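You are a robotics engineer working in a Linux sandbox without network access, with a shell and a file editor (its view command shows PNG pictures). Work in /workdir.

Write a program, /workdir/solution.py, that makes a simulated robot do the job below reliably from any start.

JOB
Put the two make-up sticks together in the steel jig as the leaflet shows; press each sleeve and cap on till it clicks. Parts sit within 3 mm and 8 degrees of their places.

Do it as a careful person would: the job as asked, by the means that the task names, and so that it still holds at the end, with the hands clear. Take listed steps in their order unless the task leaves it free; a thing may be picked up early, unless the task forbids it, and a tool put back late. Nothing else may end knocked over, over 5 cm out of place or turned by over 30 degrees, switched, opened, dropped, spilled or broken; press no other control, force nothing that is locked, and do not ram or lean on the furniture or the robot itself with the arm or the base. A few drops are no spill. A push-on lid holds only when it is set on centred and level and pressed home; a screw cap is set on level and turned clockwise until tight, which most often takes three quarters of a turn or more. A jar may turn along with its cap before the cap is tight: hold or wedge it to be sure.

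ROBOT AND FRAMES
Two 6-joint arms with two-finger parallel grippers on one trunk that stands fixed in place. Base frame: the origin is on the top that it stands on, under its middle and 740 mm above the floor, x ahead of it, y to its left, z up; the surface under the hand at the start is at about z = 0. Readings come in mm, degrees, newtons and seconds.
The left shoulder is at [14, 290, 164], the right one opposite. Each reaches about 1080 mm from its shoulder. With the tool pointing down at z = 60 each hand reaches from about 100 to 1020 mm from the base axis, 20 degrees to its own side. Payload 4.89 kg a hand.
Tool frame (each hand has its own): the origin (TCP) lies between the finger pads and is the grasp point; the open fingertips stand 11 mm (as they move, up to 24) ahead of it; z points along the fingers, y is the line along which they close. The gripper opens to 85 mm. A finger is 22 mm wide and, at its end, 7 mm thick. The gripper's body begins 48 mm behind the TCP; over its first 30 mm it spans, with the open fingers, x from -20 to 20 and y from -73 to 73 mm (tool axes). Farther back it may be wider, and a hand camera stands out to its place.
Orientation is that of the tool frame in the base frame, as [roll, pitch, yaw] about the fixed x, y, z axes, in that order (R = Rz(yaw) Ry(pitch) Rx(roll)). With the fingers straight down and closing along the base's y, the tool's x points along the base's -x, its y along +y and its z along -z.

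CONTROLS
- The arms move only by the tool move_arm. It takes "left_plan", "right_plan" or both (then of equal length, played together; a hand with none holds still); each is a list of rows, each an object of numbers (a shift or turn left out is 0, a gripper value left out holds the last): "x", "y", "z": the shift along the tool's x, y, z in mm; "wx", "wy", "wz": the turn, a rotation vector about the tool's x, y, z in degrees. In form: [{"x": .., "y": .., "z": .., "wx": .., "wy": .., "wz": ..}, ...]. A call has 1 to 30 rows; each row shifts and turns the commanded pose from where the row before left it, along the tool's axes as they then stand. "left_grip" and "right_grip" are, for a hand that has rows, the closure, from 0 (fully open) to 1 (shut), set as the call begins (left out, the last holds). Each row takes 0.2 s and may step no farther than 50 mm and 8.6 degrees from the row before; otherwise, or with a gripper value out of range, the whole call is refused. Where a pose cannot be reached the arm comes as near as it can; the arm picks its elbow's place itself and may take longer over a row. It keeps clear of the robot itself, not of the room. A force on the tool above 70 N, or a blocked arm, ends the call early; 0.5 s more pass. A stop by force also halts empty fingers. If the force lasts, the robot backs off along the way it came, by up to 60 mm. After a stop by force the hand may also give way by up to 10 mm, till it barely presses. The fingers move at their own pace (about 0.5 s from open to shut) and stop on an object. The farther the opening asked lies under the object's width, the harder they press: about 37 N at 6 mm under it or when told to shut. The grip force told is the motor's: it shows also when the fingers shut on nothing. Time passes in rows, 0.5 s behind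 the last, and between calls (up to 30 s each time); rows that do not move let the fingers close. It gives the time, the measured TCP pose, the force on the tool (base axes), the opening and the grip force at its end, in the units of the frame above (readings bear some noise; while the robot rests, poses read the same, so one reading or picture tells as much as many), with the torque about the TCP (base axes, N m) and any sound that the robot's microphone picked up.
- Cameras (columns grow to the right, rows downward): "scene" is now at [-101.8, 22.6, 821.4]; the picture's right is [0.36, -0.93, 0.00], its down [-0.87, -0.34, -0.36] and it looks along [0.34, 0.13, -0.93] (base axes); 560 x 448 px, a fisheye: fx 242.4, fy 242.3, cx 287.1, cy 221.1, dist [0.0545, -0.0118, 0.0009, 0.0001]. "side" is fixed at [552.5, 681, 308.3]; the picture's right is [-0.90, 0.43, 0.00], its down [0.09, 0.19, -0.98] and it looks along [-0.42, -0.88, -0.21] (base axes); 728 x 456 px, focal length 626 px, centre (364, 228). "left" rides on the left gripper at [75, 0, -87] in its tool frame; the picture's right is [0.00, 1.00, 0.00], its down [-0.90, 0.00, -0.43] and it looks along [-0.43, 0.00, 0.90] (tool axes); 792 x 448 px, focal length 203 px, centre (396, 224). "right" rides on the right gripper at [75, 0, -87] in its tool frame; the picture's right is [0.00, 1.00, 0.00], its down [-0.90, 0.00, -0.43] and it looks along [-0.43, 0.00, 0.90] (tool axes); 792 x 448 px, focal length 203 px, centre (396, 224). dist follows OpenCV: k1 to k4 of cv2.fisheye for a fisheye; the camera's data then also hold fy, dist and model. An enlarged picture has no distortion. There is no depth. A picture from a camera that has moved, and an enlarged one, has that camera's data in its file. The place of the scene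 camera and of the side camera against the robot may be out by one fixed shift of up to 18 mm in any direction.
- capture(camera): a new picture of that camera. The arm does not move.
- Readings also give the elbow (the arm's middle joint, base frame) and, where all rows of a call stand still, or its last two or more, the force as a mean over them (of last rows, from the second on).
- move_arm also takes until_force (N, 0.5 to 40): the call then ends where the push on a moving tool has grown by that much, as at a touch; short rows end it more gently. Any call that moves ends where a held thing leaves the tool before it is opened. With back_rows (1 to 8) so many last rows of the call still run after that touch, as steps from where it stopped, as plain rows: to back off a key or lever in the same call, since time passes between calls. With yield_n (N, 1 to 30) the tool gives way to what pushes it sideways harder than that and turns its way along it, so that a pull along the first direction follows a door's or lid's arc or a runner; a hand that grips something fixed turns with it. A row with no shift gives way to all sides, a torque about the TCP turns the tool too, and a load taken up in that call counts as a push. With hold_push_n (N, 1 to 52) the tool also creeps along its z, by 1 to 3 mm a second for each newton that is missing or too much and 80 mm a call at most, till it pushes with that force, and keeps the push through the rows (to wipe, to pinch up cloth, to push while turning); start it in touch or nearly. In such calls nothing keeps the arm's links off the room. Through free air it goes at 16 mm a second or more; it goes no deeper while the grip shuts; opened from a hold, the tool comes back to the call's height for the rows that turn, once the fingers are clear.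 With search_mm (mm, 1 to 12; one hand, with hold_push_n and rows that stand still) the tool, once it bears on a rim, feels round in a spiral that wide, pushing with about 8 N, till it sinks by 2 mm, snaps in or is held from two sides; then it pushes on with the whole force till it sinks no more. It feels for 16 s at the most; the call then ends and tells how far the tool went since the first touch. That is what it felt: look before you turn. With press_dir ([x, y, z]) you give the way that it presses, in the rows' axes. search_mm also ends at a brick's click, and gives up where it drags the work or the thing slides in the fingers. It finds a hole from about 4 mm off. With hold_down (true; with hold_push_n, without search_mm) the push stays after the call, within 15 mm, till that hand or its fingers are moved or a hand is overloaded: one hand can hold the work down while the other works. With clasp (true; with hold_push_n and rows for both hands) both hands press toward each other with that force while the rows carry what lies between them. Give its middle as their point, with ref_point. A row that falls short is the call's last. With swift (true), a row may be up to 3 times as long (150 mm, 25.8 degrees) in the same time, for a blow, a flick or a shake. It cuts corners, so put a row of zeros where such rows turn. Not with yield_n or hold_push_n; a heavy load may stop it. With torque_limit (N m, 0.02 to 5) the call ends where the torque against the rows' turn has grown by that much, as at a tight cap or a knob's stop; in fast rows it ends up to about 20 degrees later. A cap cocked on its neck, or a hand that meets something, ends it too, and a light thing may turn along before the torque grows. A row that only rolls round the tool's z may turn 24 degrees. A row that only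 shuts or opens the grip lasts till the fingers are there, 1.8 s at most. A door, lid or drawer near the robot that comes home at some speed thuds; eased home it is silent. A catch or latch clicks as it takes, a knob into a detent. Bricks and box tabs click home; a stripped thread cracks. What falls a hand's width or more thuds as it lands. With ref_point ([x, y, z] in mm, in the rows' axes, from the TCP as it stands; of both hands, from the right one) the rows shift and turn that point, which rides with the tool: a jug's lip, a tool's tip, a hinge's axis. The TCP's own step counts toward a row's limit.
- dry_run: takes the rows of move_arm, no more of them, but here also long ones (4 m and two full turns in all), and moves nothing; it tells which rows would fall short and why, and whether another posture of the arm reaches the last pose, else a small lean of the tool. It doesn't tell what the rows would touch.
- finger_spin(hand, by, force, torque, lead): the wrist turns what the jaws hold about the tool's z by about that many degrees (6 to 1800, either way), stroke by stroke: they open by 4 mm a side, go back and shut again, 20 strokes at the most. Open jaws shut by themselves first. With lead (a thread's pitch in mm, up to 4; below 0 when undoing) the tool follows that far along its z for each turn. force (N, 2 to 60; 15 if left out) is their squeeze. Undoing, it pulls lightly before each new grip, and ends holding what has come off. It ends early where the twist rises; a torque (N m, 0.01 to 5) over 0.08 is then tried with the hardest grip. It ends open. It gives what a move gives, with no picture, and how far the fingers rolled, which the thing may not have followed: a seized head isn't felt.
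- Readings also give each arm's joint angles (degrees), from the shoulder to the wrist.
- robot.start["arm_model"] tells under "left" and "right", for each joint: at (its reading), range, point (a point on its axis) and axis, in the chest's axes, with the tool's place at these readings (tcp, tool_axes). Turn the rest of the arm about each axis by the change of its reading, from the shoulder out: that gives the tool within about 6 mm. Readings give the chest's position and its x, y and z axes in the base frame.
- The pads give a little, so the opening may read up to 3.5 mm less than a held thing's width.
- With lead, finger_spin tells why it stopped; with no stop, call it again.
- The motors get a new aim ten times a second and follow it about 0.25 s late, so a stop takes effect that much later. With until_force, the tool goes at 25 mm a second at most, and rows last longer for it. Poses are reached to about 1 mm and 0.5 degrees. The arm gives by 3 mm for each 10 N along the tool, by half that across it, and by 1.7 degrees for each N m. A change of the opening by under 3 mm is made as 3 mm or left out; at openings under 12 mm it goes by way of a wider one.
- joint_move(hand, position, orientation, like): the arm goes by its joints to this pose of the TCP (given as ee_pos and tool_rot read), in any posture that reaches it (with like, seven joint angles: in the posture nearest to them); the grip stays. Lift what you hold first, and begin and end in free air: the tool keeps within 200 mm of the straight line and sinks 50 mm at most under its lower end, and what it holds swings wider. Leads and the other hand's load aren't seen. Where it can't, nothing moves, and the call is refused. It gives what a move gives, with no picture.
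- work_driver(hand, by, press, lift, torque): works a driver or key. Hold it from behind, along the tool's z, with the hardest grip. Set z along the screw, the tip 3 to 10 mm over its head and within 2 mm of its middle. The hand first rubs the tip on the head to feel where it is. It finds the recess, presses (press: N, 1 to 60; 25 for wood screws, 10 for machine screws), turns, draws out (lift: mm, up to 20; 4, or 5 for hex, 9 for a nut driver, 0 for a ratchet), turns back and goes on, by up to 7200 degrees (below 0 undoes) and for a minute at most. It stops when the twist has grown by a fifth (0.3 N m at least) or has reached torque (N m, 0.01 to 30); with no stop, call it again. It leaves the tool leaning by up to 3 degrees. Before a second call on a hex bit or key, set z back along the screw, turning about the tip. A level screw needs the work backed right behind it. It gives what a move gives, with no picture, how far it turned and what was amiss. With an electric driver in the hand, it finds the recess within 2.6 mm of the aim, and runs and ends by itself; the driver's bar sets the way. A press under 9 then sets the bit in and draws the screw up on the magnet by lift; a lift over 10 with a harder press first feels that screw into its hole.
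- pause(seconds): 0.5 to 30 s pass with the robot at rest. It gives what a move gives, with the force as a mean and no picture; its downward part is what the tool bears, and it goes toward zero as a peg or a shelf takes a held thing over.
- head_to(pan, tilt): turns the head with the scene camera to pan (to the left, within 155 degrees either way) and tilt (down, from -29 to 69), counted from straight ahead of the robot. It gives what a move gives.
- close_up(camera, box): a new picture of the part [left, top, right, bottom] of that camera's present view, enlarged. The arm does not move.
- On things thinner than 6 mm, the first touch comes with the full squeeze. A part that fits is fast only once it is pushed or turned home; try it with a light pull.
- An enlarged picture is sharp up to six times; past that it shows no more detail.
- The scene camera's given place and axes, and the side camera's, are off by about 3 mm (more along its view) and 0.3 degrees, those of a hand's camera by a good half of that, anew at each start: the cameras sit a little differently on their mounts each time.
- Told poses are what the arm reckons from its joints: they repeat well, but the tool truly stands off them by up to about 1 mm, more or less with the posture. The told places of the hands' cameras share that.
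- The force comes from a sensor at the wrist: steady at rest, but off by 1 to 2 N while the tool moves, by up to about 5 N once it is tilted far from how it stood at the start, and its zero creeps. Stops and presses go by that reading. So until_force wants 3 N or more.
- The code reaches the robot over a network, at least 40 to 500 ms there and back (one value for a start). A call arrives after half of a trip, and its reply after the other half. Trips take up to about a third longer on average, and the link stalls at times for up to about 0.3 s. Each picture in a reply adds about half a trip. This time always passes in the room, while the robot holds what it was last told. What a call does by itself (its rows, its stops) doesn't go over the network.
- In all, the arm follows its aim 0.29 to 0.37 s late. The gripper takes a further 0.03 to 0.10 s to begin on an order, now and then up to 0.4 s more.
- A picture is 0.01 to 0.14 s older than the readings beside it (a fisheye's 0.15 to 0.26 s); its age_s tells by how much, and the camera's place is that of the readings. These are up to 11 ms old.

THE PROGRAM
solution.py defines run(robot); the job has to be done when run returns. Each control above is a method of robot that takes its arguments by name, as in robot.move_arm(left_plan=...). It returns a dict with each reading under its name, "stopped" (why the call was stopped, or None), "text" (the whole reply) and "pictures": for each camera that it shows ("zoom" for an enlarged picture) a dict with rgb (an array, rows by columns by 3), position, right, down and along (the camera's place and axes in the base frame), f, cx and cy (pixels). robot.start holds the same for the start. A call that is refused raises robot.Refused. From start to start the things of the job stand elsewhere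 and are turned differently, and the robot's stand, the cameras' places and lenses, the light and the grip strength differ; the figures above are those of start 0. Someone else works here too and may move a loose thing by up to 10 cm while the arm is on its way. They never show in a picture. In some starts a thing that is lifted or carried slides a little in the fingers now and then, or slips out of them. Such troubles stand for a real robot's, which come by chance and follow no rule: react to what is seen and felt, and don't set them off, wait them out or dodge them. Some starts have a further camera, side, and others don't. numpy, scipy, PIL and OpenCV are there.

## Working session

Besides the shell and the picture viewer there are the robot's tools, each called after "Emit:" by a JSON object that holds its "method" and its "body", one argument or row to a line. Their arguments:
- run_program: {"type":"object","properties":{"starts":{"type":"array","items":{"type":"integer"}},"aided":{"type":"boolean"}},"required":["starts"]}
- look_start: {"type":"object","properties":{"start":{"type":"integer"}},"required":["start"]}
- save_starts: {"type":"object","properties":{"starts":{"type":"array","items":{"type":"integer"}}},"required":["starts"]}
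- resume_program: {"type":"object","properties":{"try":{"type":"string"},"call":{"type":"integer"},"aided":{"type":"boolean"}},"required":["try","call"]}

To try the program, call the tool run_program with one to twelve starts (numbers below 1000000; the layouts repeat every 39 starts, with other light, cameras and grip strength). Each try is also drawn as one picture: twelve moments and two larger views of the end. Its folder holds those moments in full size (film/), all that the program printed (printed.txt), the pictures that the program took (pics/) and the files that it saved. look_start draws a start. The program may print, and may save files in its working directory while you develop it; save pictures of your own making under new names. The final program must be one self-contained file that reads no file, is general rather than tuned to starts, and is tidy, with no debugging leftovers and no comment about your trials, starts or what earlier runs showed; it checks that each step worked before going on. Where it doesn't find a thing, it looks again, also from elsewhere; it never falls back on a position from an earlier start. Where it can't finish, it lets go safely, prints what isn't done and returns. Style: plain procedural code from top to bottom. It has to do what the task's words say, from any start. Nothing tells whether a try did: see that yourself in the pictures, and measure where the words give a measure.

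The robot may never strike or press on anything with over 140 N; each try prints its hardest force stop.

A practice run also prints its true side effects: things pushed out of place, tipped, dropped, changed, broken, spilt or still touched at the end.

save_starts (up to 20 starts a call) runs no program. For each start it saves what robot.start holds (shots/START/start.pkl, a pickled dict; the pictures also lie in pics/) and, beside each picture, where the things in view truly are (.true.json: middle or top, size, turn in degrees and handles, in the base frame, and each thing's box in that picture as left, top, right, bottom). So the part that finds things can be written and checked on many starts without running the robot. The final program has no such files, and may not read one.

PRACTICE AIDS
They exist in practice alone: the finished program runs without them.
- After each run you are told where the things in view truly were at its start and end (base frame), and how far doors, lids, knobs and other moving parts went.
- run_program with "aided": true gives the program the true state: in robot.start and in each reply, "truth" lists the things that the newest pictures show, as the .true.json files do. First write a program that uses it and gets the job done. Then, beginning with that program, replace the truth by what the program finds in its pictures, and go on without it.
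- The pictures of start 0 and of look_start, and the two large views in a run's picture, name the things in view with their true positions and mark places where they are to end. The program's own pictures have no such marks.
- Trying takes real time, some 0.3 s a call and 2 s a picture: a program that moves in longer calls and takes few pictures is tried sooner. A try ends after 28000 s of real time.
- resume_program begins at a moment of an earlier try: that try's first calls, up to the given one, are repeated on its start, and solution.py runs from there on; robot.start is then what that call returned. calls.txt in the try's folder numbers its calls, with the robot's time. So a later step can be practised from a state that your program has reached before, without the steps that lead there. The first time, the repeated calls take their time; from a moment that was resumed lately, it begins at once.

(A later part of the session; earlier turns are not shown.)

```bash
cd /workdir && cat src/g_look.py src/h_plan.py
```

```text
# ---------------------------------------------------------------- looking


def look(job, hand, point, half, without_fingers=True):
    """A studied close picture of the place, with the hand's own fingers blanked out if asked."""
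    view = study(close_view(job, hand, point, half), job.colour[hand])
    if without_fingers:
        p, R = tool_pose(job, hand)
        balls = gripper_balls(job.now[hand + "_width"])
        free = np.ones(view["rgb"].shape[:2], np.uint8)
        for side in (-1, 1):
            finger = balls[(side * balls[:, 1] > 0) & (balls[:, 2] > -50)]
            corners = finger[:, None, :3] + (finger[:, None, 3:] + 2.5) * np.r_[np.eye(3), -np.eye(3)]
            pixels = project(view, p + corners.reshape(-1, 3) @ R.T)
            cv2.fillConvexPoly(free, cv2.convexHull(pixels.astype(np.int32)), 0)
        view["gradients"] *= free[..., None]
        view["colours"]["black"] *= free
    return view


def jig_curves(view, middles, turns, sides):
    """The edges of the jig's top and of its pockets in a picture, for each place and turn of the jig."""
    corners = JIG_HALF * np.array([(1, 1), (-1, 1), (-1, -1), (1, -1), (1, 1)])
    curves = [np.concatenate([np.linspace(a, b, 14) for a, b in zip(corners, corners[1:])])]
    circle = level(np.linspace(0, 2 * np.pi, 49))[:, :2]
    curves += [POCKET_RADIUS[stick] * circle + (0, side * POCKET_ASIDE) for stick, side in sides.items()]
    x, y = level(turns)[:, None], level(turns + np.pi / 2)[:, None]
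    return [project(view, middles[:, None] + curve[:, :1] * x + curve[:, 1:] * y) for curve in curves]


def fit_jig(job, view, sides, reach):
    """The jig near its place on the board: its score and the middles of its top and of its pockets' mouths."""
    middle = from_board(job, JIG_ON_BOARD, JIG_TOP)
    scale = pixels_per_mm(view, middle)

    def score(states, blur):
        curves = jig_curves(view, states[:, :3], states[:, 3], sides)
        return sum(weight * edge_along(view, *pieces(curve), blur) for weight, curve in zip((1, 2, 2), curves)) / (
            100 * view["f"] / ((states[:, :3] - view["position"]) @ view["along"]))

    turn = np.arctan2(job.board_axes[1, 0], job.board_axes[0, 0])
    states = np.array([(*(middle + (x, y, 0)), turn) for x in (-reach, 0, reach) for y in (-reach, 0, reach)])
    for blur, size in ((round(1.2 * scale, 1), 2.0), (round(0.4 * scale, 1), 0.8), (1.0, 0.3)):
        states, scores = climb(lambda s: score(s, blur), states, size * np.array([1, 1, 1, 0.01]))
    best = states[scores.argmax()]
    dbg_curves(job, "jig", view, [c[0] for c in jig_curves(view, best[None, :3], best[3:], sides)])  #DBG
    return scores.max(), best[:3], {stick: best[:3] + side * POCKET_ASIDE * level(best[3] + np.pi / 2)
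                                    for stick, side in sides.items()}


def upright_fit(view, name, centre, ways, spreads, sunk=0.0):
    """The score and the centre of an upright part that is likely to be off by `spreads` mm along `ways`."""
    scale = pixels_per_mm(view, centre)

    def score(shifts, blur_mm, caution=0.09):
        axes, blur = np.tile(UP, (len(shifts), 1)), max(round(blur_mm * scale, 1), 1.0)
        return (likeness(view, PARTS[name], centre + shifts @ ways, axes, blur, sunk)
                - caution * np.sum((shifts / spreads) ** 2, 1))

    shifts = np.array(list(itertools.product(*(np.arange(-2 * s, 2 * s + 0.1) for s in spreads))))
    shifts = shifts[np.argsort(-score(shifts, 0.6))[:12]]
    for blur_mm, size in ((0.3, 0.5), (0.15, 0.2)):
        shifts, scores = climb(lambda s: score(s, blur_mm), shifts, size, rounds=8)
    best = shifts[scores.argmax()]
    return score(best[None], 0.3, 0)[0], centre + best @ ways


def settled(job, view, name, centre, axis):
    """A fitted pose, made plumb or level if it nearly is, and slid along the line of sight onto a near support."""
    if abs(axis[2]) > np.cos(np.radians(7.5)):
        axis = np.sign(axis[2]) * UP
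    elif abs(axis[2]) < np.sin(np.radians(5)):
        axis = unit(axis * (1, 1, 0))
    shifts = np.linspace(-6, 6, 49)
    centres = centre + shifts[:, None] * unit(centre - view["position"])
    floating = np.abs(misfit_with_support(job, PARTS[name], centres, np.tile(axis, (len(shifts), 1)))[0])
    best = np.argmin(floating + 0.05 * np.abs(shifts))
    return centres[best] if floating[best] < 0.5 and not at_the_jig(job, centre, PARTS[name].radius) else centre, axis


def find_board(job):
    """Find the board from above with both hands' cameras, then the jig on it from close by."""
    seen = {}
    for hand in HANDS:
        seen[hand] = board_in(job.robot.capture(camera=hand)["pictures"][hand])
        job.ncall += 1  #DBG
    if None in seen.values():
        return False
    turn = np.mean([board[1] for board in seen.values()])
    job.board = np.mean([board[0] for board in seen.values()], 0)
    job.board_axes = np.array([level(turn), level(turn + np.pi / 2)])[:, :2].T
    job.colour = {hand: board[2] for hand, board in seen.items()}
    middle = from_board(job, JIG_ON_BOARD, JIG_TOP)
    for hand, azimuth in itertools.product(sorted(HANDS, key=lambda h: -HANDS[h] * middle[1]), (np.pi, np.pi / 2, -np.pi / 2)):
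        R = tool_axes(-UP, level(np.array(azimuth)))
        p = middle + 120 * UP - 50 * R[:, 0]
        if room_at(job, hand, p, R, 85)[0] > 5 and work_with(job, hand) and travel(job, hand, p, R):
            view = look(job, hand, middle, 70)
            fits = [(fit_jig(job, view, sides, 6), sides) for sides in ({"black": 1, "pink": -1}, {"black": -1, "pink": 1})]
            (score, found, pockets), job.sides = max(fits, key=lambda fit: fit[0][0])
            dbg(job, "jig", [fit[0][0].round(2) for fit in fits], found, found - middle)  #DBG
            if score > 1.5:
                job.board = job.board + (found - middle)[:2]
                job.pockets = {stick: np.r_[pocket[:2], JIG_TOP] for stick, pocket in pockets.items()}
                job.drift = {hand: np.r_[job.board - board[0], 0] for hand, board in seen.items()}
                return True
    return False


def survey(job):
    """Find all loose parts anew from above."""
    views = []
    for hand in HANDS:
        if park(job, hand):
            view = table_view(job, hand)
            views.append(study(dict(view, position=view["position"] + job.drift[hand]), job.colour[hand]))
    job.poses = {name: job.poses[name] for name in job.seated}
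    job.dbg = []  #DBG
    for colour in sorted({colour_of(name) for name in PARTS if name not in job.seated}):
        found = parts_of_colour(job, views, colour, sightings(job, views, colour))
        job.poses.update({name: settled(job, views[0], name, *pose) for name, pose in found.items()})
    for view in views: dbg_fit(job, "survey", view, [(n, *p) for n, p in job.poses.items() if n not in job.seated])  #DBG
    dbg(job, "survey", {n: (p[0].round().tolist(), round(tilt_of(p[1]))) for n, p in job.poses.items() if n not in job.seated})  #DBG


def look_twice(job, hand, place, axis, half):
    """Close pictures of a place from where the hand is and from a step aside, aslant to the axis if it can."""
    p, R = tool_pose(job, hand)
    views = [look(job, hand, place, half)]
    steps = 70 * level(np.radians([0, 90, 120, 150, 180, 210, 240, 270])) @ R.T
    slant = np.degrees(np.arccos(np.abs(unit(views[0]["position"] + steps - place) @ axis)))
    for step in steps[np.argsort(np.abs(slant - 42))]:
        places = p + np.linspace(0.25, 1, 4)[:, None] * step
        if step[2] > -25 and room_at(job, hand, places, [R] * 4, job.now[hand + "_width"]).min() > 4:
            if slide(job, hand, p + step, R):
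                views.append(look(job, hand, place, half))
            slide(job, hand, p, R)
            break
    return views


def look_for(job, hand, name, place, axis, half):
    """Measure a loose part from close by; False if it is not within `half` mm of the place."""
    views = look_twice(job, hand, place, axis, half)
    seen = [(view, pixel, spot) for view, pixel, spot in sightings(job, views, colour_of(name))
            if np.linalg.norm(pixel - project(view, place)) < half * pixels_per_mm(view, place)]
    job.dbg = []  #DBG
    found = parts_of_colour(job, views, colour_of(name), seen)
    for k, view in enumerate(views): dbg_fit(job, "ab"[k] + " " + name, view, [(n, *p) for n, p in found.items()])  #DBG
    dbg(job, "close", name, *[f"{n[:7]} {max(s for s, m, _ in job.dbg if m == n):.2f}" for n in {f[1] for f in job.dbg}], *([found[name][0].round(1), round(tilt_of(found[name][1]))] if name in found else []), truth(job, name))  #DBG
    job.poses.pop(name, None)
    for other, pose in found.items():
        centre, axis = settled(job, views[0], other, *pose)
        if axis[2] == 1:
            centre = upright_fit(views[0], other, centre, np.eye(3)[:2], (2, 2))[1]
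        job.poses[other] = centre, axis
    return name in found


def search(job, name, last_seen):
    """Look for a part from close by: where it was last, at the jig, then all over the table. True if it is found."""
    grid = [from_board(job, (x, y), 20.0) for x in range(110, -int(job.board[0]) - 80, -150) for y in range(-480, 481, 160)]
    grid.sort(key=lambda place: np.linalg.norm(place - last_seen))
    for place in [last_seen * (1, 1, 0) + 20 * UP, from_board(job, JIG_ON_BOARD, 45.0)] + grid:
        hands = sorted(HANDS, key=lambda hand: -HANDS[hand] * place[1])
        for hand, azimuth in itertools.product(hands, np.radians([180, 120, -120, 60, -60, 0])):
            R = tool_axes(-UP, level(azimuth))
            p = place + 170 * UP - 15 * R[:, 0]
            if room_at(job, hand, p, R, 85)[0] > 5 and work_with(job, hand) and rise(job, hand):
                set_opening(job, hand, 85)
                if travel(job, hand, p, R):
                    if look_for(job, hand, name, place, UP, 105):
                        return True
                    break
    return False


# ---------------------------------------------------------------- choosing a grip

STAND_OFF = 75.0


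def fitting(job, grip, p, R):
    """The room for tool poses at which the fingers are to be both shut on the part and open around it."""
    room = room_at(job, grip.hand, p, R, grip.width + grip.spare, grip.name)
    fits = room > 0
    if fits.any():
        room[fits] = np.minimum(room[fits], room_at(job, grip.hand, p[fits], R[fits], grip.width, grip.name))
    return room


def clear_way(job, grip, p, R):
    """Whether the tool can come to this pose along its fingers, and rise both from there and from the stand-off."""
    back = p - np.array([10, 22, 40, STAND_OFF])[:, None] * R[:, 2]
    up = [np.linspace(start, np.r_[start[:2], max(start[2], CLEAR_HEIGHT)], 6)[1:] for start in (p, back[-1])]
    return room_at(job, grip.hand, np.vstack([back, *up]), [R] * 14, grip.width + grip.spare, grip.name).min() > 0


def grips_along(name, centre, axis, leans):
    """Tool poses whose pads lie along the part, leaning by these angles from its axis, and how well each holds."""
    part = PARTS[name]
    tip = tip_reach(2 * part.radius)
    firm = part.sections[0][1]
    if leans == [0]:
        places = [(KINDS[part.kind].tips, 0)]
    else:
        places = list(itertools.product(firm * np.array([0.3, 0.45, 0.6, 0.75]), (-1, 1.5, 4, 8)))
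        leans = leans + [-lean for lean in leans]
    choices = [(roll, lean, *place) for roll in ROUND_THE_CLOCK for lean in np.radians(leans) for place in places]
    roll, lean, height, depth = np.array(choices).T
    u, v = square_to(axis)
    y = np.cos(roll)[:, None] * u + np.sin(roll)[:, None] * v
    z = np.sin(lean)[:, None] * np.cross(axis, y) - np.cos(lean)[:, None] * axis
    R = np.stack([np.cross(y, z), y, z], -1)
    p = centre + (height - part.length / 2)[:, None] * axis + (depth - tip)[:, None] * z
    heights = np.arange(0.5, firm)
    core = (centre + (heights - part.length / 2)[:, None] * axis - p[:, None]) @ R
    on_pad = (np.abs(core[..., 0]) < 11) & (core[..., 2] < tip) & (core[..., 2] > tip - 37)
    contact = on_pad.sum(1)
    off_middle = np.abs(on_pad @ heights / np.maximum(contact, 1) - 0.55 * part.length)
    merit = 0.4 * np.minimum(contact, 22) - 0.15 * off_middle - 6 * np.abs(y[:, 2]) - 3 * np.abs(np.abs(lean) - np.pi / 4)
    usable = (contact >= 9) & (z[:, 2] < -0.3)
    return p[usable], R[usable], merit[usable]


def grips_by_the_ends(name, centre, axis):
    """Tool poses that have a pad on each end of a lying part, and how well each holds."""
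    part = PARTS[name]
    choices = itertools.product((-1, 1), np.radians(np.arange(-60, 61, 15)), (-3, 1, 5), (-7, 0, 7))
    side, lean, depth, aside = np.array(list(choices)).T[..., None]
    u, v = square_to(axis)
    y, z = side * axis, np.sin(lean) * u - np.cos(lean) * v
    x = np.cross(y, z)
    p = centre + (depth - tip_reach(part.length)) * z + aside * x
    merit = (0.4 * depth - 0.3 * np.abs(aside) - np.abs(lean))[:, 0]
    usable = z[:, 2] < -0.45
    return p[usable], np.stack([x, y, z], -1)[usable], merit[usable]


def at_rest(grip, axes):
    """Which way is up in the tool's frame when a part with this axis in it is set down, and its centre's height."""
    if grip.purpose == "lay":
        return unit(axes[..., 2:] * axes - UP), PARTS[grip.name].radius
    return axes, PARTS[grip.name].length / 2


def can_rest(grip, centres, axes):
    """Whether the gripper stays above the board when it sets down a part that has these poses in the tool's frame."""
    up, height = at_rest(grip, axes)
    balls = gripper_balls(grip.width)
    heights = height + dot(balls[:, :3] - centres[:, None], up[:, None]) - balls[:, 3]
    return np.all(heights > np.where(balls[:, 3] > 0, 9, 2), 1)


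def rest_for(job, grip):
    """The best tool pose at which a part in this grip is stood or laid on the board, ready to be taken again."""
    part, (up, height) = PARTS[grip.name], at_rest(grip, grip.axis)
    y, across = np.eye(3)[1], level(ROUND_THE_CLOCK[::2])
    turns = np.stack([across, 0 * across + UP, np.cross(across, UP)], -1) @ np.array([y, up, np.cross(y, up)])
    grid = np.array(list(itertools.product(range(-105, 121, 15), range(-255, 256, 15))))
    spots, R = np.repeat(from_board(job, grid, BOARD_TOP + height), len(turns), 0), np.tile(turns, (len(grid), 1, 1))
    core = spots[:, None] + np.array([[-0.5], [0], [0.5]]) * part.length * (R @ grip.axis)[:, None]
    core[..., 2] = BOARD_TOP + 5
    free = (to_furniture(job, core, part.radius + 7) > 4) & (to_parts(job, core, grip.name) > part.radius + 28)
    free &= np.all(np.abs(on_board(job, core)) < BOARD_HALF - part.radius - 12, -1) & (core[..., 0] > 170)
    free = np.flatnonzero((free & ~at_the_jig(job, core, part.radius + 30)).all(1))
    detour = np.linalg.norm(spots - grip.p, axis=1) + 0.7 * np.linalg.norm(spots - job.pockets[part.stick], axis=1)
    free = free[np.argsort(detour[free], kind="stable")]
    free = np.r_[free[:120], free[120::5]]
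    spots, R, detour = spots[free], R[free], detour[free]
    p, grip = spots - R @ grip.centre, Record(**dict(vars(grip), spare=16))
    next_z = unit(-(R @ grip.axis) - UP)
    next_R = tool_axes(next_z, UP + (grip.purpose != "lay") * R[..., 1])
    room = room_at(job, grip.hand, spots - 27 * next_z, next_R, 2 * part.radius + 16, grip.name) - 8
    room[room > 0] = np.minimum(room[room > 0] + 8, fitting(job, grip, p[room > 0], R[room > 0]))
    q = joints_for(job, grip.hand, p, R)[0]
    swing = np.linalg.norm(q - joints_for(job, grip.hand, grip.p, grip.R)[0], axis=1)
    merit = np.minimum(room, 15) + np.minimum(leeway(q), 25) / 3 - 0.03 * detour - 1.5 * swing
    for i in np.argsort(-merit)[:30]:
        if room[i] > 2 and clear_way(job, grip, p[i], R[i]):
            return p[i], R[i]
    return None


def stands_free(job, name):
    """Whether the part stands plumb and right way up, away from the jig."""
    centre, axis = job.poses[name]
    floating = misfit_with_support(job, PARTS[name], centre[None], axis[None])[0][0]
    return axis[2] == 1 and abs(floating) < 0.5 and not at_the_jig(job, centre, PARTS[name].radius + 8)


def grips_for(job, name):
    """Ways to take a loose part, the best first: to put it in, else to stand it up, else to lay it down elsewhere."""
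    part, (centre, axis) = PARTS[name], job.poses[name]
    axes = [axis, -axis] if part.kind == "sleeve" else [axis]
    standing = stands_free(job, name)
    ways = [("put in" if standing else "stand", [0]), ("stand", [30, 45, 60, 70]),
            ("lay", [60, 75, 90, 105, 120, 135, 150]), ("lay", "ends")]
    if job.misses % 3 == 2:
        ways = ways[:1] + ways[:0:-1]
    for purpose, leans in ways:
        options = []
        for hand, axis in itertools.product(HANDS, axes):
            if leans == "ends":
                width, (p, R, merit) = part.length, grips_by_the_ends(name, centre, axis)
            else:
                width, (p, R, merit) = 2 * part.radius, grips_along(name, centre, axis, leans)
            q = joints_for(job, hand, p, R)[0]
            merit = merit + HANDS[hand] * centre[1] / 150 + 1.5 * (hand == job.hand) + np.minimum(leeway(q), 25) / 6
            merit += job.dice.normal(0, 0.1 + job.misses, len(p))
            merit -= 1.5 * np.abs(q[:, 5] - present_joints(job, hand)[5]) / np.pi
            centres, held_axes = ((centre - p)[:, None] @ R)[:, 0], axis @ R
            for spare in (16, 9):
                grip = Record(name=name, purpose=purpose, hand=hand, width=width, spare=spare, standing=standing)
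                room = np.where(can_rest(grip, centres, held_axes), fitting(job, grip, p, R), 0)
                options += [(merit[i] + min(room[i], 8) + spare / 4,
                             Record(**vars(grip), p=p[i], R=R[i], centre=centres[i], axis=held_axes[i]))
                            for i in np.flatnonzero(room > 0)]
        offered = []
        for _, grip in sorted(options, key=lambda option: -option[0])[:300]:
            if len(offered) < 10 and not any(other.hand == grip.hand and np.trace(other.R.T @ grip.R) > 2.9
                                             for other in offered) and clear_way(job, grip, grip.p, grip.R):
                offered.append(grip)
                if purpose == "put in" or rest_for(job, grip):
                    yield grip


def within_reach(job, grip):
    """Whether there is a way to this grip that the robot itself finds clear of its own body."""
    path = find_path(job, grip.hand, grip.p - STAND_OFF * grip.R[:, 2], grip.R)
    if path is None:
        return False
    some = np.linspace(0, len(path[0]) - 1, 25).astype(int)
    rows = rows_through(*tool_pose(job, grip.hand), [*path[0][some], grip.p], [*path[1][some], grip.R])
    job.ncall += 1  #DBG
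    try:
        return "fall short" not in job.robot.dry_run(**{grip.hand + "_plan": rows})["text"]
    except job.robot.Refused:
        return False


def choose_grip(job, name):
    """The best grip that the arm can get to once the other one is parked, or None."""
    for grip in grips_for(job, name):
        if work_with(job, grip.hand) and within_reach(job, grip):
            return grip
        dbg(job, "out of reach", grip.hand, grip.p, grip.R[:, 2])  #DBG
    return None


def refitted(job, grip):
    """The same grip on the part as it is now seen, if that still fits."""
    centre, axis = job.poses[grip.name]
    before = grip.R @ grip.axis
    if axis @ before < 0 and (PARTS[grip.name].kind == "sleeve" or abs(grip.axis[1]) > 0.9):
        axis = -axis
    if axis @ before < np.cos(np.radians(15)) or grip.standing != stands_free(job, grip.name):
        return None
    R = Rotation.from_rotvec(np.cross(before, axis)).as_matrix() @ grip.R
    p = centre - R @ grip.centre
    return Record(**dict(vars(grip), p=p, R=R)) if fitting(job, grip, p[None], R[None])[0] > 0 else None
```

```bash
cd /workdir && cat src/i_work.py dev_tail.py chk.py
```

```text
# ---------------------------------------------------------------- handling a part

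GIVE = np.array([0.15, 0.15, 0.3])  # mm for each newton, along the tool's axes


def force_on(job, hand):
    return np.array(job.now[hand + "_ft_force"], float)


def ease(job, hand, free_force):
    """Take back the push that the tool has gained since it was free."""
    for _ in range(3):
        p, R = tool_pose(job, hand)
        push = force_on(job, hand) - free_force
        if np.linalg.norm(push) < 4:
            return
        slide(job, hand, p + R @ (GIVE * (push @ R)), step=4)


def feel_toward(job, hand, p, R, step, force):
    """Move the tool toward this pose till it bears on something, then ease off; True if nothing was in the way."""
    free_force = force_on(job, hand)
    free = slide(job, hand, p, R, step=step, until_force=force)
    if not free:
        ease(job, hand, free_force)
    return free


def holding(job, grip):
    return abs(job.now[grip.hand + "_width"] - grip.width) < 1.6


def squeeze(job, grip):
    """Close the fingers on the part; True if it is between them."""
    set_opening(job, grip.hand, grip.width - KINDS[PARTS[grip.name].kind].squeeze)
    play(job, grip.hand, [{}])
    return holding(job, grip)


def clear_above(job, p, R):
    """The lowest place straight above this tool pose at which the hand and the held part are clear of everything."""
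    places = p + np.arange(15, 120, 5)[:, None] * UP
    room = np.minimum(room_for_load(job, places, R), room_at(job, job.hand, places, [R] * len(places), job.held.width))
    return places[np.argmax(np.minimum(room, 11))]


def lift(job, grip):
    """Lift the held part clear; True if it came free and is still held."""
    p, R = tool_pose(job, grip.hand)
    above = clear_above(job, p, R)
    for _ in range(3):
        if not holding(job, grip) or feel_toward(job, grip.hand, above, R, 5, 9):
            return holding(job, grip)
    return False


def let_go(job, grip):
    """Open the fingers and draw them back clear of the part."""
    set_opening(job, grip.hand, grip.width + grip.spare)
    job.held = None
    p, R = tool_pose(job, grip.hand)
    slide(job, grip.hand, p - STAND_OFF * R[:, 2], step=15)
    rise(job, grip.hand)


def take(job, grip):
    """Close the fingers on the part and lift it; True if it is in the hand."""
    hand = grip.hand
    set_opening(job, hand, grip.width + grip.spare)
    if slide(job, hand, grip.p - 50 * grip.R[:, 2], grip.R):
        feel_toward(job, hand, grip.p, grip.R, 5, 6)
    p, R = tool_pose(job, hand)
    dbg(job, "take", grip.name, grip.purpose, hand, "short", np.linalg.norm(p - grip.p), "spare", grip.spare, "w", grip.width, "z", grip.R[:, 2], "x", grip.R[:, 0])  #DBG
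    if np.linalg.norm(p - grip.p) > 4 or not squeeze(job, grip):
        dbg(job, "FAIL take", grip.name, job.now[hand + "_width"])  #DBG
        let_go(job, grip)
        return False
    grip.centre = ((grip.p + grip.R @ grip.centre - p) @ R) * (1, 0, 1)
    job.held = grip
    del job.poses[grip.name]
    return lift(job, grip)


def set_down(job, grip):
    """Stand or lay the held part on a free spot of the board; True if it is there."""
    rest = rest_for(job, grip)
    if rest is None or not travel(job, grip.hand, clear_above(job, *rest), rest[1]):
        return False
    p, R = rest
    feel_toward(job, grip.hand, p - 8 * UP, R, 1.5, 4)
    dbg(job, "set down", grip.name, "at", p + R @ grip.centre, "off", tool_pose(job, grip.hand)[0] - p)  #DBG
    if not holding(job, grip):
        return False
    job.poses[grip.name] = p + R @ grip.centre, UP if grip.purpose != "lay" else unit((R @ grip.axis) * (1, 1, 0))
    grip.spare = 16
    let_go(job, grip)
    return True


def empty_the_hand(job):
    """Lower whatever is still held till it bears on something, away from the jig if the hand can get there."""
    grip = job.held
    if grip and holding(job, grip):
        dbg(job, "FAIL still holding", grip.name)  #DBG
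        if not (lift(job, grip) and set_down(job, grip)) and holding(job, grip):
            feel_toward(job, grip.hand, tool_pose(job, grip.hand)[0] * (1, 1, 0), None, 3, 5)
            let_go(job, grip)
    job.held = None
    rise(job, job.hand)


# ---------------------------------------------------------------- putting a part in


def stack_of(job, stick):
    return [name for name in job.seated if PARTS[name].stick == stick]


def top_of(job, stick):
    """The height of the highest thing at this stick's pocket."""
    return max([JIG_TOP] + [KINDS[PARTS[name].kind].seat + PARTS[name].length for name in stack_of(job, stick)])


def tool_height(name, foot):
    """The height of the TCP when the part is held for putting in with its foot at this height."""
    part = PARTS[name]
    return foot + KINDS[part.kind].tips + tip_reach(2 * part.radius)


def look_at_stack(job, hand, stick):
    """Where the newest part of this stick stands, or its empty pocket; None if it is not seen there."""
    pocket, below = job.pockets[stick], stack_of(job, stick)
    if below:
        under, centre = PARTS[below[-1]], job.poses[below[-1]][0]
        view = look(job, hand, centre + 5 * UP, 38)
        sunk = (JIG_TOP if under.kind == "base" else KINDS["cap"].seat) - KINDS[under.kind].seat
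        score, seat = upright_fit(view, below[-1], centre, np.eye(3)[:2], (4, 4), sunk)
        dbg_fit(job, "stack " + below[-1], view, [(below[-1], seat, UP)])  #DBG
    else:
        score, _, pockets = fit_jig(job, look(job, hand, pocket, 45), job.sides, 2)
        seat = at_height(hand_view(job, hand), project(hand_view(job, hand), pockets[stick]), JIG_TOP)
    dbg(job, "stack", below[-1:], hand, score, (seat - pocket)[:2], [truth(job, n) for n in below[-1:]])  #DBG
    return np.r_[seat[:2], top_of(job, stick)] if score > LEAST_SCORE else None


def unseat(job, stick):
    """Count the newest part of this stick as loose again, unless it has clicked on."""
    for name in stack_of(job, stick)[-1:]:
        if PARTS[name].kind in ("base", "refill"):
            dbg(job, "FAIL not seen in place", name)  #DBG
            job.seated.remove(name)
            del job.poses[name]


def aim_at_seat(job, hand, name):
    """Measure where the part is to go, with the empty hand turned as it will be when it brings the part.

    Seat and part are then seen along much the same rays, so that the camera's errors cancel.
    Gives the seat's place and the tool's axes, or None.
    """
    part = PARTS[name]
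    pocket, top = job.pockets[part.stick], top_of(job, part.stick)
    inward = unit(from_board(job, JIG_ON_BOARD, JIG_TOP) - pocket)
    heights = (top + STAND_OFF + 30, top + STAND_OFF, tool_height(name, top), tool_height(name, KINDS[part.kind].seat))
    places = np.array([(*pocket[:2], z) for z in heights])
    looks = 0
    for turn in np.radians([0, 180, 30, -30, 150, -150, 60, -60, 120, -120, 90, -90]):
        R = tool_axes(-UP, Rotation.from_rotvec(turn * UP).apply(inward))
        if looks < 3 and room_at(job, hand, places, [R] * 4, 2 * part.radius + 16).min() > 2:
            set_opening(job, hand, 70)
            if rise(job, hand) and travel(job, hand, places[0], R) and slide(job, hand, places[1], R):
                seat, looks = look_at_stack(job, hand, part.stick), looks + 1
                if seat is not None and rise(job, hand):
                    return seat, R
    if looks:
        unseat(job, part.stick)
    return None


def foot_in_hand(job, grip):
    """Where the foot of the upright part is in the tool's frame, after any slide between the pads; None if askew."""
    part, (p, R) = PARTS[grip.name], tool_pose(job, grip.hand)
    centre = p + R @ grip.centre
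    view = look(job, grip.hand, centre - 4 * UP, part.length / 2 + 14, without_fingers=False)
    score, slid = upright_fit(view, grip.name, centre, R.T, (1.5, 1.5, 12))
    centre = slid if abs(slid[2] - centre[2]) > 4.5 else upright_fit(view, grip.name, centre, R.T[:2], (2, 2))[1]
    dbg_fit(job, "held " + grip.name, view, [(grip.name, centre, UP)])  #DBG
    dbg(job, "held", grip.name, score, "shift", (centre - p) @ R - grip.centre, "true", truth(job, grip.name, p, R), "grip", grip.centre)  #DBG
    return (centre - part.length / 2 * UP - p) @ R if score > 0.55 else None


def clicked(job):
    return any("snap" in line for line in job.heard)


def lower_in(job, grip, at_rim, R):
    """Lower the held part from where its foot is level with the rim to its seat; gives how much is still to go."""
    hand, part = grip.hand, PARTS[grip.name]
    goal = at_rim - (top_of(job, part.stick) - KINDS[part.kind].seat) * UP
    if slide(job, hand, at_rim - 5 * UP, R, step=1.0, until_force=4):
        slide(job, hand, goal - 5 * UP, R, step=1.5, until_force=6)
    dbg(job, "  down", tool_pose(job, hand)[0] - goal, "rim at", (at_rim - goal)[2])  #DBG
    if tool_pose(job, hand)[0][2] - goal[2] > 3.5 and holding(job, grip) and not clicked(job):
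        play(job, hand, [{}, {}], hold_push_n=10, search_mm=3)
        dbg(job, "  search", tool_pose(job, hand)[0] - goal)  #DBG
    return tool_pose(job, hand)[0][2] - goal[2]


def press(job, hand, pushes, free_force):
    """Push harder and harder till there is a click, then ease off; True if there was one."""
    for push in pushes:
        if not clicked(job):
            z = tool_pose(job, hand)[0]  #DBG
            play(job, hand, [{}] * 6, hold_push_n=push)
            dbg(job, "  press", push, "moved", tool_pose(job, hand)[0] - z, "F", force_on(job, hand) - free_force, "w", job.now[hand + "_width"])  #DBG
    ease(job, hand, free_force)
    return clicked(job)


def press_from_above(job, grip, free_force):
    """Let go of the sleeve or cap and press it on with the fingertips; takes it again if it does not click."""
    hand, part = grip.hand, PARTS[grip.name]
    ease(job, hand, free_force)
    p, R = tool_pose(job, hand)
    opening = PRESS_OPENING[grip.name]
    on_top = np.r_[(p + grip.centre[0] * R[:, 0])[:2], KINDS[part.kind].seat + part.length + tip_reach(opening)]
    for turn in (R, R @ Rotation.from_euler("z", 35, degrees=True).as_matrix()):
        if not clicked(job) and room_at(job, hand, on_top + 12 * UP, turn, 2 * part.radius + 16)[0] > 0:
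            set_opening(job, hand, 2 * part.radius + 16)
            slide(job, hand, on_top + 4 * UP, turn, step=15)
            over_it = set_opening(job, hand, opening) < opening + 2.5
            if over_it and not slide(job, hand, on_top - 6 * UP, turn, step=1.0, until_force=5):
                dbg(job, "  tips on top", tool_pose(job, hand)[0] - on_top, "w", job.now[hand + "_width"])  #DBG
                press(job, hand, (22, 32, 42, 52), free_force)
            set_opening(job, hand, 2 * part.radius + 16)
    if not clicked(job):
        slide(job, hand, np.r_[p[:2], tool_height(grip.name, KINDS[part.kind].seat + 1)], R, step=5, until_force=6)
        squeeze(job, grip)
    return clicked(job)


def put_in(job, grip, seat, R):
    """Bring the held part to its seat and put it in; True if it sits there."""
    hand, name, part = grip.hand, grip.name, PARTS[grip.name]
    above = clear_above(job, seat + part.length / 2 * UP - R @ grip.centre, R)
    foot = foot_in_hand(job, grip) if travel(job, hand, above, R) else None
    if foot is None or not feel_toward(job, hand, seat - R @ foot + 6 * UP, R, 5, 8):
        return False
    job.heard, free_force = [], force_on(job, hand)
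    to_go = lower_in(job, grip, seat - R @ foot, R)
    if part.kind in ("sleeve", "cap"):
        done = clicked(job) or (to_go < 8 and holding(job, grip) and press_from_above(job, grip, free_force))
    else:
        done = to_go < 4 and holding(job, grip)
    ease(job, hand, free_force)
    dbg(job, "put in" if done else "FAIL put in", name)  #DBG
    if not done:
        return False
    job.seated.append(name)
    job.poses[name] = np.r_[job.pockets[part.stick][:2], KINDS[part.kind].seat + part.length / 2], UP
    grip.spare = 16
    let_go(job, grip)
    return True


def come_close(job, name):
    """Choose a grip, go near and look again till the grip fits what is seen there; gives the grip or None."""
    grip = choose_grip(job, name)
    for _ in range(5):
        if grip is None:
            dbg(job, "FAIL no grip", name, job.poses[name])  #DBG
            return None
        hand, (centre, axis) = grip.hand, job.poses[name]
        if grip.purpose == "put in" and not job.seats.get(hand):
            job.seats[hand] = aim_at_seat(job, hand, name)
            if job.seats[hand] is None:
                dbg(job, "FAIL no seat", name)  #DBG
                return None
        set_opening(job, hand, max(60, grip.width + grip.spare))
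        if not (rise(job, hand) and travel(job, hand, grip.p - STAND_OFF * grip.R[:, 2], grip.R)):
            return None
        if not look_for(job, hand, name, centre, axis, 50):
            dbg(job, "FAIL not there", name)  #DBG
            if not search(job, name, centre):
                return None
            grip = choose_grip(job, name)
            continue
        near, grip = grip, refitted(job, grip)
        if grip and np.linalg.norm(grip.p - near.p) < 12:
            return grip
        grip = grip or choose_grip(job, name)
    dbg(job, "FAIL grip does not settle", name)  #DBG
    return None


def fetch_and_put_in(job, name):
    """One go at a part, from wherever it lies to its seat; True if it is seated."""
    job.seats = {}
    for _ in range(4):
        job.last_seen = job.poses[name][0]
        grip = come_close(job, name)
        job.misses += 1
        if grip is None or not take(job, grip):
            return False
        job.misses = 0
        if grip.purpose == "put in":
            for _ in range(2):
                if put_in(job, grip, *job.seats[grip.hand]):
                    return True
                if not (holding(job, grip) and lift(job, grip)):
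                    return False
            job.seats = {}
        if not set_down(job, grip):
            return False
    return False


def assemble(job):
    """Put in the parts in the leaflet's order, looking at the whole table anew after anything has gone wrong."""
    survey(job)
    failures = dict.fromkeys(PARTS, 0)
    while len(job.seated) < len(PARTS):
        name = next(name for name in PARTS if name not in job.seated)
        if job.now["time"] > 1900: return  #DBG
        if name not in job.poses and not search(job, name, job.last_seen):
            print("The", name, "was not found.")
            return
        if not fetch_and_put_in(job, name):
            dbg(job, "RETRY", name)  #DBG
            empty_the_hand(job)
            job.last_seen = tool_pose(job, job.hand)[0]
            failures[name] += 1
            if failures[name] > 14 or job.misses > 6:
                print("The", name, "could not be put in.")
                return
            survey(job)


def run(robot):
    start = robot.start
    job = Record(robot=robot, now=start, heard=[], poses={}, seated=[], held=None, hand="left", misses=0,
                 last_seen=np.array([300.0, 0, 0]), board=np.array([300.0, 0.0]), board_axes=np.eye(2),
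                 dice=np.random.default_rng(0),
                 shoulder={hand: np.add(start["chest position"], start["arm_model"][hand]["point"][0]) for hand in HANDS})
    for hand in HANDS:
        slide(job, hand, np.r_[tool_pose(job, hand)[0][:2], 400.0], step=40)
    if all([park(job, hand) for hand in HANDS]) and find_board(job):
        assemble(job)
    else:
        print("The jig was not found.")
    if len(job.seated) < len(PARTS):
        print("Not done:", ", ".join(name for name in PARTS if name not in job.seated))
    for hand in HANDS:
        park(job, hand)


np.set_printoptions(precision=2, suppress=True, linewidth=200)
LOG = []
def dbg(job, *a):
    LOG.append(f"{job.now['time']:6.1f} c{getattr(job,'ncall',0):<3d} " + " ".join(f"{x:.2f}" if isinstance(x, (float, np.floating)) else str(x) for x in a))
    open("log.txt", "w").write("\n".join(LOG) + "\n")
def dbg_fit(job, tag, view, items):
    img = view["rgb"].copy()
    for name, c, a in items:
        part = PARTS[name]; u, v = square_to(a); t = np.linspace(0, 2 * np.pi, 40)[:, None]
        for low, high, r, *_ in part.sections:
            for h in (low, high):
                P = project(view, c + a * (h - part.length / 2) + r * (np.cos(t) * u + np.sin(t) * v))
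                cv2.polylines(img, [np.round(P * 16).astype('i4')], False, (255, 255, 0) if h == part.length else (0, 255, 0), 1, cv2.LINE_AA, 4)
    dbg_save(job, tag, view, img)
def dbg_curves(job, tag, view, curves):
    img = view["rgb"].copy()
    for P in curves:
        cv2.polylines(img, [np.round(P * 16).astype('i4')], False, (0, 255, 0), 1, cv2.LINE_AA, 4)
    dbg_save(job, tag, view, img)
def dbg_save(job, tag, view, img):
    import pickle
    job.nfit = getattr(job, "nfit", 0) + 1
    name = f"f{job.nfit:03d}_{tag.replace(' ', '_')}"
    cv2.putText(img, name, (4, 20), 0, 0.7, (255, 255, 0), 2)
    cv2.imwrite(name + ".jpg", img[..., ::-1], [1, 88])
    state = {k: getattr(job, k, None) for k in ("poses", "seated", "board", "board_axes", "shoulder", "colour", "pockets", "held", "hand", "truth", "sides", "drift", "ncall")}
    state["now"] = {k: v for k, v in job.now.items() if k not in ("pictures", "truth")}
    pickle.dump((state, {k: view[k] for k in ("position", "right", "down", "along", "f", "cx", "cy")}), open(name + ".pkl", "wb"))
    dbg(job, "pic", name)
def truth(job, name, p=None, R=None):
    a, b = name.split()
    for t in getattr(job, "truth", []):
        if a in t["name"] and b in t["name"]:
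            c = np.array(t["centre"])
            return (c.tolist() if p is None else ((c - p) @ R).round(1).tolist()), t["tilt"]
import sys,re,glob,os
# chk.py RUN : short digest per start
for d in sorted(glob.glob(f'runs/{sys.argv[1]}_start*'),key=lambda s:int(s.split('start')[1])):
    if not os.path.exists(d+'/log.txt'): print(d,'no log'); continue
    L=open(d+'/log.txt').read().splitlines()
    ev=[]
    for l in L:
        c=l.split()[1]
        if 'FAIL' in l: ev.append(c+':'+' '.join(l.split('FAIL')[1].split()[:4])[:34])
        elif 'held thing' in l: ev.append(c+':drop')
        elif 'out of reach' in l: ev.append(c+':oor')
        elif '  search' in l: ev.append(c+':srch')
    clicks=[re.search(r'press (\d+)',b).group(1) if 'press' in b else 'in' for a,b in zip(L,L[1:]) if 'snap' in a]
    print(d[5:],'seated',sum(' put in ' in l and 'take' not in l and 'FAIL' not in l for l in L),'takes',sum(' take ' in l and 'FAIL' not in l for l in L),'clicks',','.join(clicks),'|',' '.join(ev)[:420])
```

Emit:
{"method": "run_program", "body": {
  "starts": [16,21,36,15,17,20,23,26,30,38],
  "aided": true
}}

```text
start 16: the program ran to its end; ended at 766 s after 356 calls; force stops 0; side effects: none; picture: runs/018_start16/film.png
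truly, at the start (base frame, mm): black twist base middle [215.0, 94.0, 18.0], turned -16.0 degrees; foundation refill middle [109.0, 193.0, 36.0], turned 175.0 degrees; pink twist base middle [305.0, -92.0, 18.0], turned -12.0 degrees; blush refill middle [219.0, -265.0, 32.0], turned 83.0 degrees; slim gold sleeve middle [342.0, 30.0, 19.0], turned -174.0 degrees; black stick cap middle [317.0, 132.0, 21.0], turned 118.0 degrees; wide gold sleeve middle [301.0, -319.0, 15.0], turned -1.0 degrees; pink stick cap middle [326.0, -196.0, 25.0], turned -17.0 degrees; stick leaflet middle [497.0, 34.0, 133.0], turned -89.0 degrees
truly, at the end (base frame, mm): black twist base middle [186.0, 28.0, 30.0], turned 13.0 degrees; foundation refill middle [186.0, 28.0, 55.0], turned -30.0 degrees; pink twist base middle [185.0, -38.0, 30.0], turned -174.0 degrees; blush refill middle [185.0, -37.0, 51.0], turned -80.0 degrees; slim gold sleeve middle [186.0, 28.0, 57.0], turned 129.0 degrees; black stick cap middle [186.0, 28.0, 65.0], turned -130.0 degrees; wide gold sleeve middle [185.0, -38.0, 53.0], turned -76.0 degrees; pink stick cap middle [185.0, -38.0, 61.0], turned 128.0 degrees

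start 21: the program ran to its end; ended at 1291 s after 670 calls; force stops 0; side effects: none; picture: runs/018_start21/film.png
truly, at the start (base frame, mm): black twist base middle [434.0, 326.0, 18.0], turned 77.0 degrees; foundation refill middle [140.0, 324.0, 9.0], turned 91.0 degrees; pink twist base middle [267.0, -174.0, 18.0], turned -8.0 degrees; blush refill middle [406.0, -181.0, 32.0], turned -30.0 degrees; slim gold sleeve middle [426.0, 187.0, 19.0], turned 131.0 degrees; black stick cap middle [214.0, 351.0, 21.0], turned 166.0 degrees; wide gold sleeve middle [415.0, -7.0, 26.0], turned -21.0 degrees; pink stick cap middle [205.0, 16.0, 25.0], turned -72.0 degrees; stick leaflet middle [579.0, 136.0, 133.0], turned -90.0 degrees; blue work board middle [316.0, 95.0, 7.0], turned -90.0 degrees; steel jig middle [286.0, 95.0, 18.0], turned -90.0 degrees
truly, at the end (base frame, mm): black twist base middle [286.0, 128.0, 30.0], turned 179.0 degrees; foundation refill middle [286.0, 128.0, 55.0], turned -53.0 degrees; pink twist base middle [286.0, 62.0, 30.0], turned -156.0 degrees; blush refill middle [286.0, 61.0, 51.0], turned -177.0 degrees; slim gold sleeve middle [286.0, 128.0, 57.0], turned -90.0 degrees; black stick cap middle [286.0, 128.0, 65.0], turned -27.0 degrees; wide gold sleeve middle [286.0, 62.0, 53.0], turned 160.0 degrees; pink stick cap middle [286.0, 62.0, 61.0], turned 79.0 degrees

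start 36: the program ran to its end; ended at 750 s after 387 calls; force stops 0; side effects: none; picture: runs/018_start36/film.png
truly, at the start (base frame, mm): black twist base middle [165.0, 70.0, 14.0], turned -2.0 degrees; foundation refill middle [211.0, 84.0, 36.0], turned 75.0 degrees; pink twist base middle [207.0, -144.0, 18.0], turned 62.0 degrees; blush refill middle [145.0, -215.0, 12.0], turned 90.0 degrees; slim gold sleeve middle [404.0, -37.0, 19.0], turned -150.0 degrees; black stick cap middle [385.0, 29.0, 21.0], turned 123.0 degrees; wide gold sleeve middle [203.0, -357.0, 26.0], turned 155.0 degrees; pink stick cap middle [391.0, -186.0, 25.0], turned -153.0 degrees; stick leaflet middle [585.0, -125.0, 133.0], turned -92.0 degrees; blue work board middle [316.0, -105.0, 7.0], turned -90.0 degrees; steel jig middle [286.0, -105.0, 18.0], turned -90.0 degrees
truly, at the end (base frame, mm): black twist base middle [286.0, -72.0, 30.0], turned -98.0 degrees; foundation refill middle [287.0, -72.0, 55.0], turned -135.0 degrees; pink twist base middle [286.0, -138.0, 30.0], turned -97.0 degrees; blush refill middle [286.0, -138.0, 51.0], turned -116.0 degrees; slim gold sleeve middle [286.0, -72.0, 57.0], turned 76.0 degrees; black stick cap middle [286.0, -72.0, 65.0], turned 113.0 degrees; wide gold sleeve middle [286.0, -138.0, 53.0], turned -3.0 degrees; pink stick cap middle [286.0, -138.0, 61.0], turned -60.0 degrees

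start 15: the program ran to its end; ended at 887 s after 404 calls; force stops 0; side effects: none; picture: runs/018_start15/film.png
truly, at the start (base frame, mm): black twist base middle [299.0, 73.0, 18.0], turned 46.0 degrees; foundation refill middle [199.0, -72.0, 36.0], turned -63.0 degrees; pink twist base middle [257.0, -318.0, 18.0], turned -164.0 degrees; blush refill middle [136.0, -287.0, 12.0], turned 93.0 degrees; slim gold sleeve middle [197.0, 114.0, 19.0], turned -147.0 degrees; black stick cap middle [200.0, -147.0, 21.0], turned -84.0 degrees; wide gold sleeve middle [363.0, -148.0, 26.0], turned -151.0 degrees; pink stick cap middle [344.0, 24.0, 25.0], turned 98.0 degrees; stick leaflet middle [583.0, -50.0, 133.0], turned -91.0 degrees; blue work board middle [316.0, -55.0, 7.0], turned -90.0 degrees; steel jig middle [286.0, -55.0, 18.0], turned -90.0 degrees
truly, at the end (base frame, mm): black twist base middle [286.0, -22.0, 30.0], turned 123.0 degrees; foundation refill middle [286.0, -22.0, 55.0], turned 120.0 degrees; pink twist base middle [286.0, -88.0, 30.0], turned 176.0 degrees; blush refill middle [286.0, -88.0, 51.0], turned -44.0 degrees; slim gold sleeve middle [286.0, -22.0, 57.0], turned 143.0 degrees; black stick cap middle [286.0, -22.0, 65.0], turned 130.0 degrees; wide gold sleeve middle [286.0, -88.0, 53.0], turned 132.0 degrees; pink stick cap middle [286.0, -88.0, 61.0], turned 40.0 degrees

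start 17: the program ran to its end; ended at 734 s after 352 calls; force stops 0; side effects: none; picture: runs/018_start17/film.png
truly, at the start (base frame, mm): black twist base middle [175.0, -77.0, 18.0], turned -134.0 degrees; foundation refill middle [137.0, 248.0, 36.0], turned 162.0 degrees; pink twist base middle [120.0, -115.0, 16.0], turned -170.0 degrees; blush refill middle [367.0, -190.0, 32.0], turned -166.0 degrees; slim gold sleeve middle [350.0, 102.0, 19.0], turned 145.0 degrees; black stick cap middle [373.0, 250.0, 21.0], turned -89.0 degrees; wide gold sleeve middle [394.0, 16.0, 26.0], turned -128.0 degrees; pink stick cap middle [189.0, -255.0, 17.0], turned -11.0 degrees; stick leaflet middle [536.0, 34.0, 133.0], turned -90.0 degrees; blue work board middle [266.0, 45.0, 7.0], turned -90.0 degrees
truly, at the end (base frame, mm): black twist base middle [235.0, 77.0, 30.0], turned 8.0 degrees; foundation refill middle [235.0, 77.0, 55.0], turned -75.0 degrees; pink twist base middle [236.0, 12.0, 30.0], turned 130.0 degrees; blush refill middle [236.0, 11.0, 51.0], turned -52.0 degrees; slim gold sleeve middle [235.0, 77.0, 57.0], turned -104.0 degrees; black stick cap middle [235.0, 77.0, 65.0], turned 159.0 degrees; wide gold sleeve middle [236.0, 12.0, 53.0], turned 111.0 degrees; pink stick cap middle [236.0, 12.0, 61.0], turned 89.0 degrees

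start 20: the program ran to its end; ended at 823 s after 406 calls; force stops 0; side effects: none; picture: runs/018_start20/film.png
truly, at the start (base frame, mm): black twist base middle [99.0, -80.0, 18.0], turned 149.0 degrees; foundation refill middle [118.0, 68.0, 36.0], turned -95.0 degrees; pink twist base middle [106.0, -245.0, 18.0], turned -118.0 degrees; blush refill middle [109.0, -150.0, 32.0], turned 119.0 degrees; slim gold sleeve middle [254.0, -218.0, 19.0], turned -178.0 degrees; black stick cap middle [229.0, 271.0, 13.0], turned 116.0 degrees; wide gold sleeve middle [338.0, -166.0, 26.0], turned -171.0 degrees; pink stick cap middle [240.0, -393.0, 17.0], turned -20.0 degrees; stick leaflet middle [492.0, -49.0, 133.0], turned -87.0 degrees; blue work board middle [216.0, -55.0, 7.0], turned -90.0 degrees; steel jig middle [186.0, -55.0, 18.0], turned -90.0 degrees
truly, at the end (base frame, mm): black twist base middle [185.0, -22.0, 30.0], turned 165.0 degrees; foundation refill middle [185.0, -22.0, 55.0], turned -5.0 degrees; pink twist base middle [186.0, -88.0, 30.0], turned 68.0 degrees; blush refill middle [186.0, -88.0, 51.0], turned -3.0 degrees; slim gold sleeve middle [185.0, -22.0, 57.0], turned 77.0 degrees; black stick cap middle [185.0, -22.0, 65.0], turned -134.0 degrees; wide gold sleeve middle [186.0, -88.0, 53.0], turned 100.0 degrees; pink stick cap middle [186.0, -88.0, 61.0], turned 120.0 degrees

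start 23: the program ran to its end; ended at 619 s after 330 calls; force stops 0; side effects: none; picture: runs/018_start23/film.png
truly, at the start (base frame, mm): black twist base middle [117.0, -132.0, 15.0], turned 48.0 degrees; foundation refill middle [362.0, 186.0, 36.0], turned 50.0 degrees; pink twist base middle [318.0, 17.0, 18.0], turned 110.0 degrees; blush refill middle [297.0, -328.0, 32.0], turned 96.0 degrees; slim gold sleeve middle [258.0, 145.0, 19.0], turned 167.0 degrees; black stick cap middle [349.0, 99.0, 21.0], turned -17.0 degrees; wide gold sleeve middle [384.0, -306.0, 26.0], turned 115.0 degrees; pink stick cap middle [150.0, -81.0, 25.0], turned 4.0 degrees; stick leaflet middle [539.0, -96.0, 133.0], turned -85.0 degrees; blue work board middle [266.0, -55.0, 7.0], turned -90.0 degrees; steel jig middle [236.0, -55.0, 18.0], turned -90.0 degrees
truly, at the end (base frame, mm): black twist base middle [237.0, -22.0, 30.0], turned 120.0 degrees; foundation refill middle [236.0, -22.0, 55.0], turned -138.0 degrees; pink twist base middle [237.0, -88.0, 30.0], turned -81.0 degrees; blush refill middle [237.0, -89.0, 51.0], turned 83.0 degrees; slim gold sleeve middle [237.0, -22.0, 57.0], turned 141.0 degrees; black stick cap middle [237.0, -22.0, 65.0], turned 127.0 degrees; wide gold sleeve middle [237.0, -88.0, 53.0], turned 40.0 degrees; pink stick cap middle [237.0, -88.0, 61.0], turned -73.0 degrees

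start 26: the program ran to its end; ended at 629 s after 344 calls; force stops 0; side effects: sticks foundation sleeve on the floor; picture: runs/018_start26/film.png
truly, at the start (base frame, mm): black twist base middle [179.0, 156.0, 18.0], turned 53.0 degrees; foundation refill middle [319.0, 264.0, 9.0], turned 5.0 degrees; pink twist base middle [214.0, -119.0, 18.0], turned 27.0 degrees; blush refill middle [399.0, -231.0, 32.0], turned 120.0 degrees; slim gold sleeve middle [179.0, 205.0, 19.0], turned 117.0 degrees; black stick cap middle [295.0, 170.0, 21.0], turned -19.0 degrees; wide gold sleeve middle [308.0, 47.0, 26.0], turned -63.0 degrees; pink stick cap middle [327.0, -366.0, 17.0], turned 29.0 degrees; stick leaflet middle [581.0, -78.0, 133.0], turned -93.0 degrees; blue work board middle [316.0, -55.0, 7.0], turned -90.0 degrees; steel jig middle [286.0, -55.0, 18.0], turned -90.0 degrees
truly, at the end (base frame, mm): black twist base middle [286.0, -23.0, 30.0], turned 69.0 degrees; foundation refill middle [286.0, -22.0, 55.0], turned -51.0 degrees; pink twist base middle [286.0, -89.0, 30.0], turned -169.0 degrees; blush refill middle [287.0, -89.0, 51.0], turned 32.0 degrees; slim gold sleeve middle [-206.0, 37.0, -729.0], turned 147.0 degrees; black stick cap middle [295.0, 170.0, 21.0], turned -19.0 degrees; wide gold sleeve middle [308.0, 47.0, 26.0], turned -63.0 degrees; pink stick cap middle [327.0, -366.0, 17.0], turned 29.0 degrees
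The slim sleeve was not found.
Not done: slim sleeve, wide sleeve, black cap, pink cap

start 30: the program ran to its end; ended at 604 s after 348 calls; force stops 0; side effects: none; picture: runs/018_start30/film.png
truly, at the start (base frame, mm): black twist base middle [63.0, -170.0, 10.0], turned 71.0 degrees; foundation refill middle [222.0, 200.0, 36.0], turned 82.0 degrees; pink twist base middle [382.0, 15.0, 18.0], turned 9.0 degrees; blush refill middle [264.0, -325.0, 32.0], turned 157.0 degrees; slim gold sleeve middle [307.0, 191.0, 19.0], turned 112.0 degrees; black stick cap middle [393.0, -47.0, 21.0], turned -162.0 degrees; wide gold sleeve middle [379.0, 104.0, 26.0], turned 81.0 degrees; pink stick cap middle [359.0, -298.0, 25.0], turned 122.0 degrees; stick leaflet middle [528.0, -55.0, 133.0], turned -90.0 degrees
truly, at the end (base frame, mm): black twist base middle [236.0, -23.0, 30.0], turned 114.0 degrees; foundation refill middle [237.0, -23.0, 55.0], turned -113.0 degrees; pink twist base middle [237.0, -89.0, 30.0], turned -170.0 degrees; blush refill middle [237.0, -88.0, 51.0], turned 97.0 degrees; slim gold sleeve middle [236.0, -23.0, 57.0], turned -125.0 degrees; black stick cap middle [236.0, -23.0, 65.0], turned -54.0 degrees; wide gold sleeve middle [237.0, -89.0, 53.0], turned -117.0 degrees; pink stick cap middle [237.0, -89.0, 61.0], turned 142.0 degrees

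start 38: the program ran to its end; ended at 740 s after 421 calls; force stops 0; side effects: none; picture: runs/018_start38/film.png
truly, at the start (base frame, mm): black twist base middle [135.0, 234.0, 18.0], turned 179.0 degrees; foundation refill middle [210.0, 264.0, 36.0], turned 31.0 degrees; pink twist base middle [387.0, -63.0, 18.0], turned 46.0 degrees; blush refill middle [371.0, -141.0, 32.0], turned -34.0 degrees; slim gold sleeve middle [261.0, 293.0, 15.0], turned 67.0 degrees; black stick cap middle [319.0, 48.0, 21.0], turned 165.0 degrees; wide gold sleeve middle [260.0, -142.0, 26.0], turned -16.0 degrees; pink stick cap middle [121.0, -86.0, 25.0], turned -117.0 degrees; stick leaflet middle [545.0, -28.0, 133.0], turned -87.0 degrees; blue work board middle [266.0, -5.0, 7.0], turned -90.0 degrees
truly, at the end (base frame, mm): black twist base middle [236.0, 27.0, 30.0], turned -91.0 degrees; foundation refill middle [236.0, 27.0, 55.0], turned 64.0 degrees; pink twist base middle [236.0, -39.0, 30.0], turned -87.0 degrees; blush refill middle [236.0, -39.0, 51.0], turned 178.0 degrees; slim gold sleeve middle [236.0, 27.0, 57.0], turned -119.0 degrees; black stick cap middle [236.0, 27.0, 65.0], turned -47.0 degrees; wide gold sleeve middle [236.0, -39.0, 53.0], turned -103.0 degrees; pink stick cap middle [236.0, -39.0, 61.0], turned 126.0 degrees
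```

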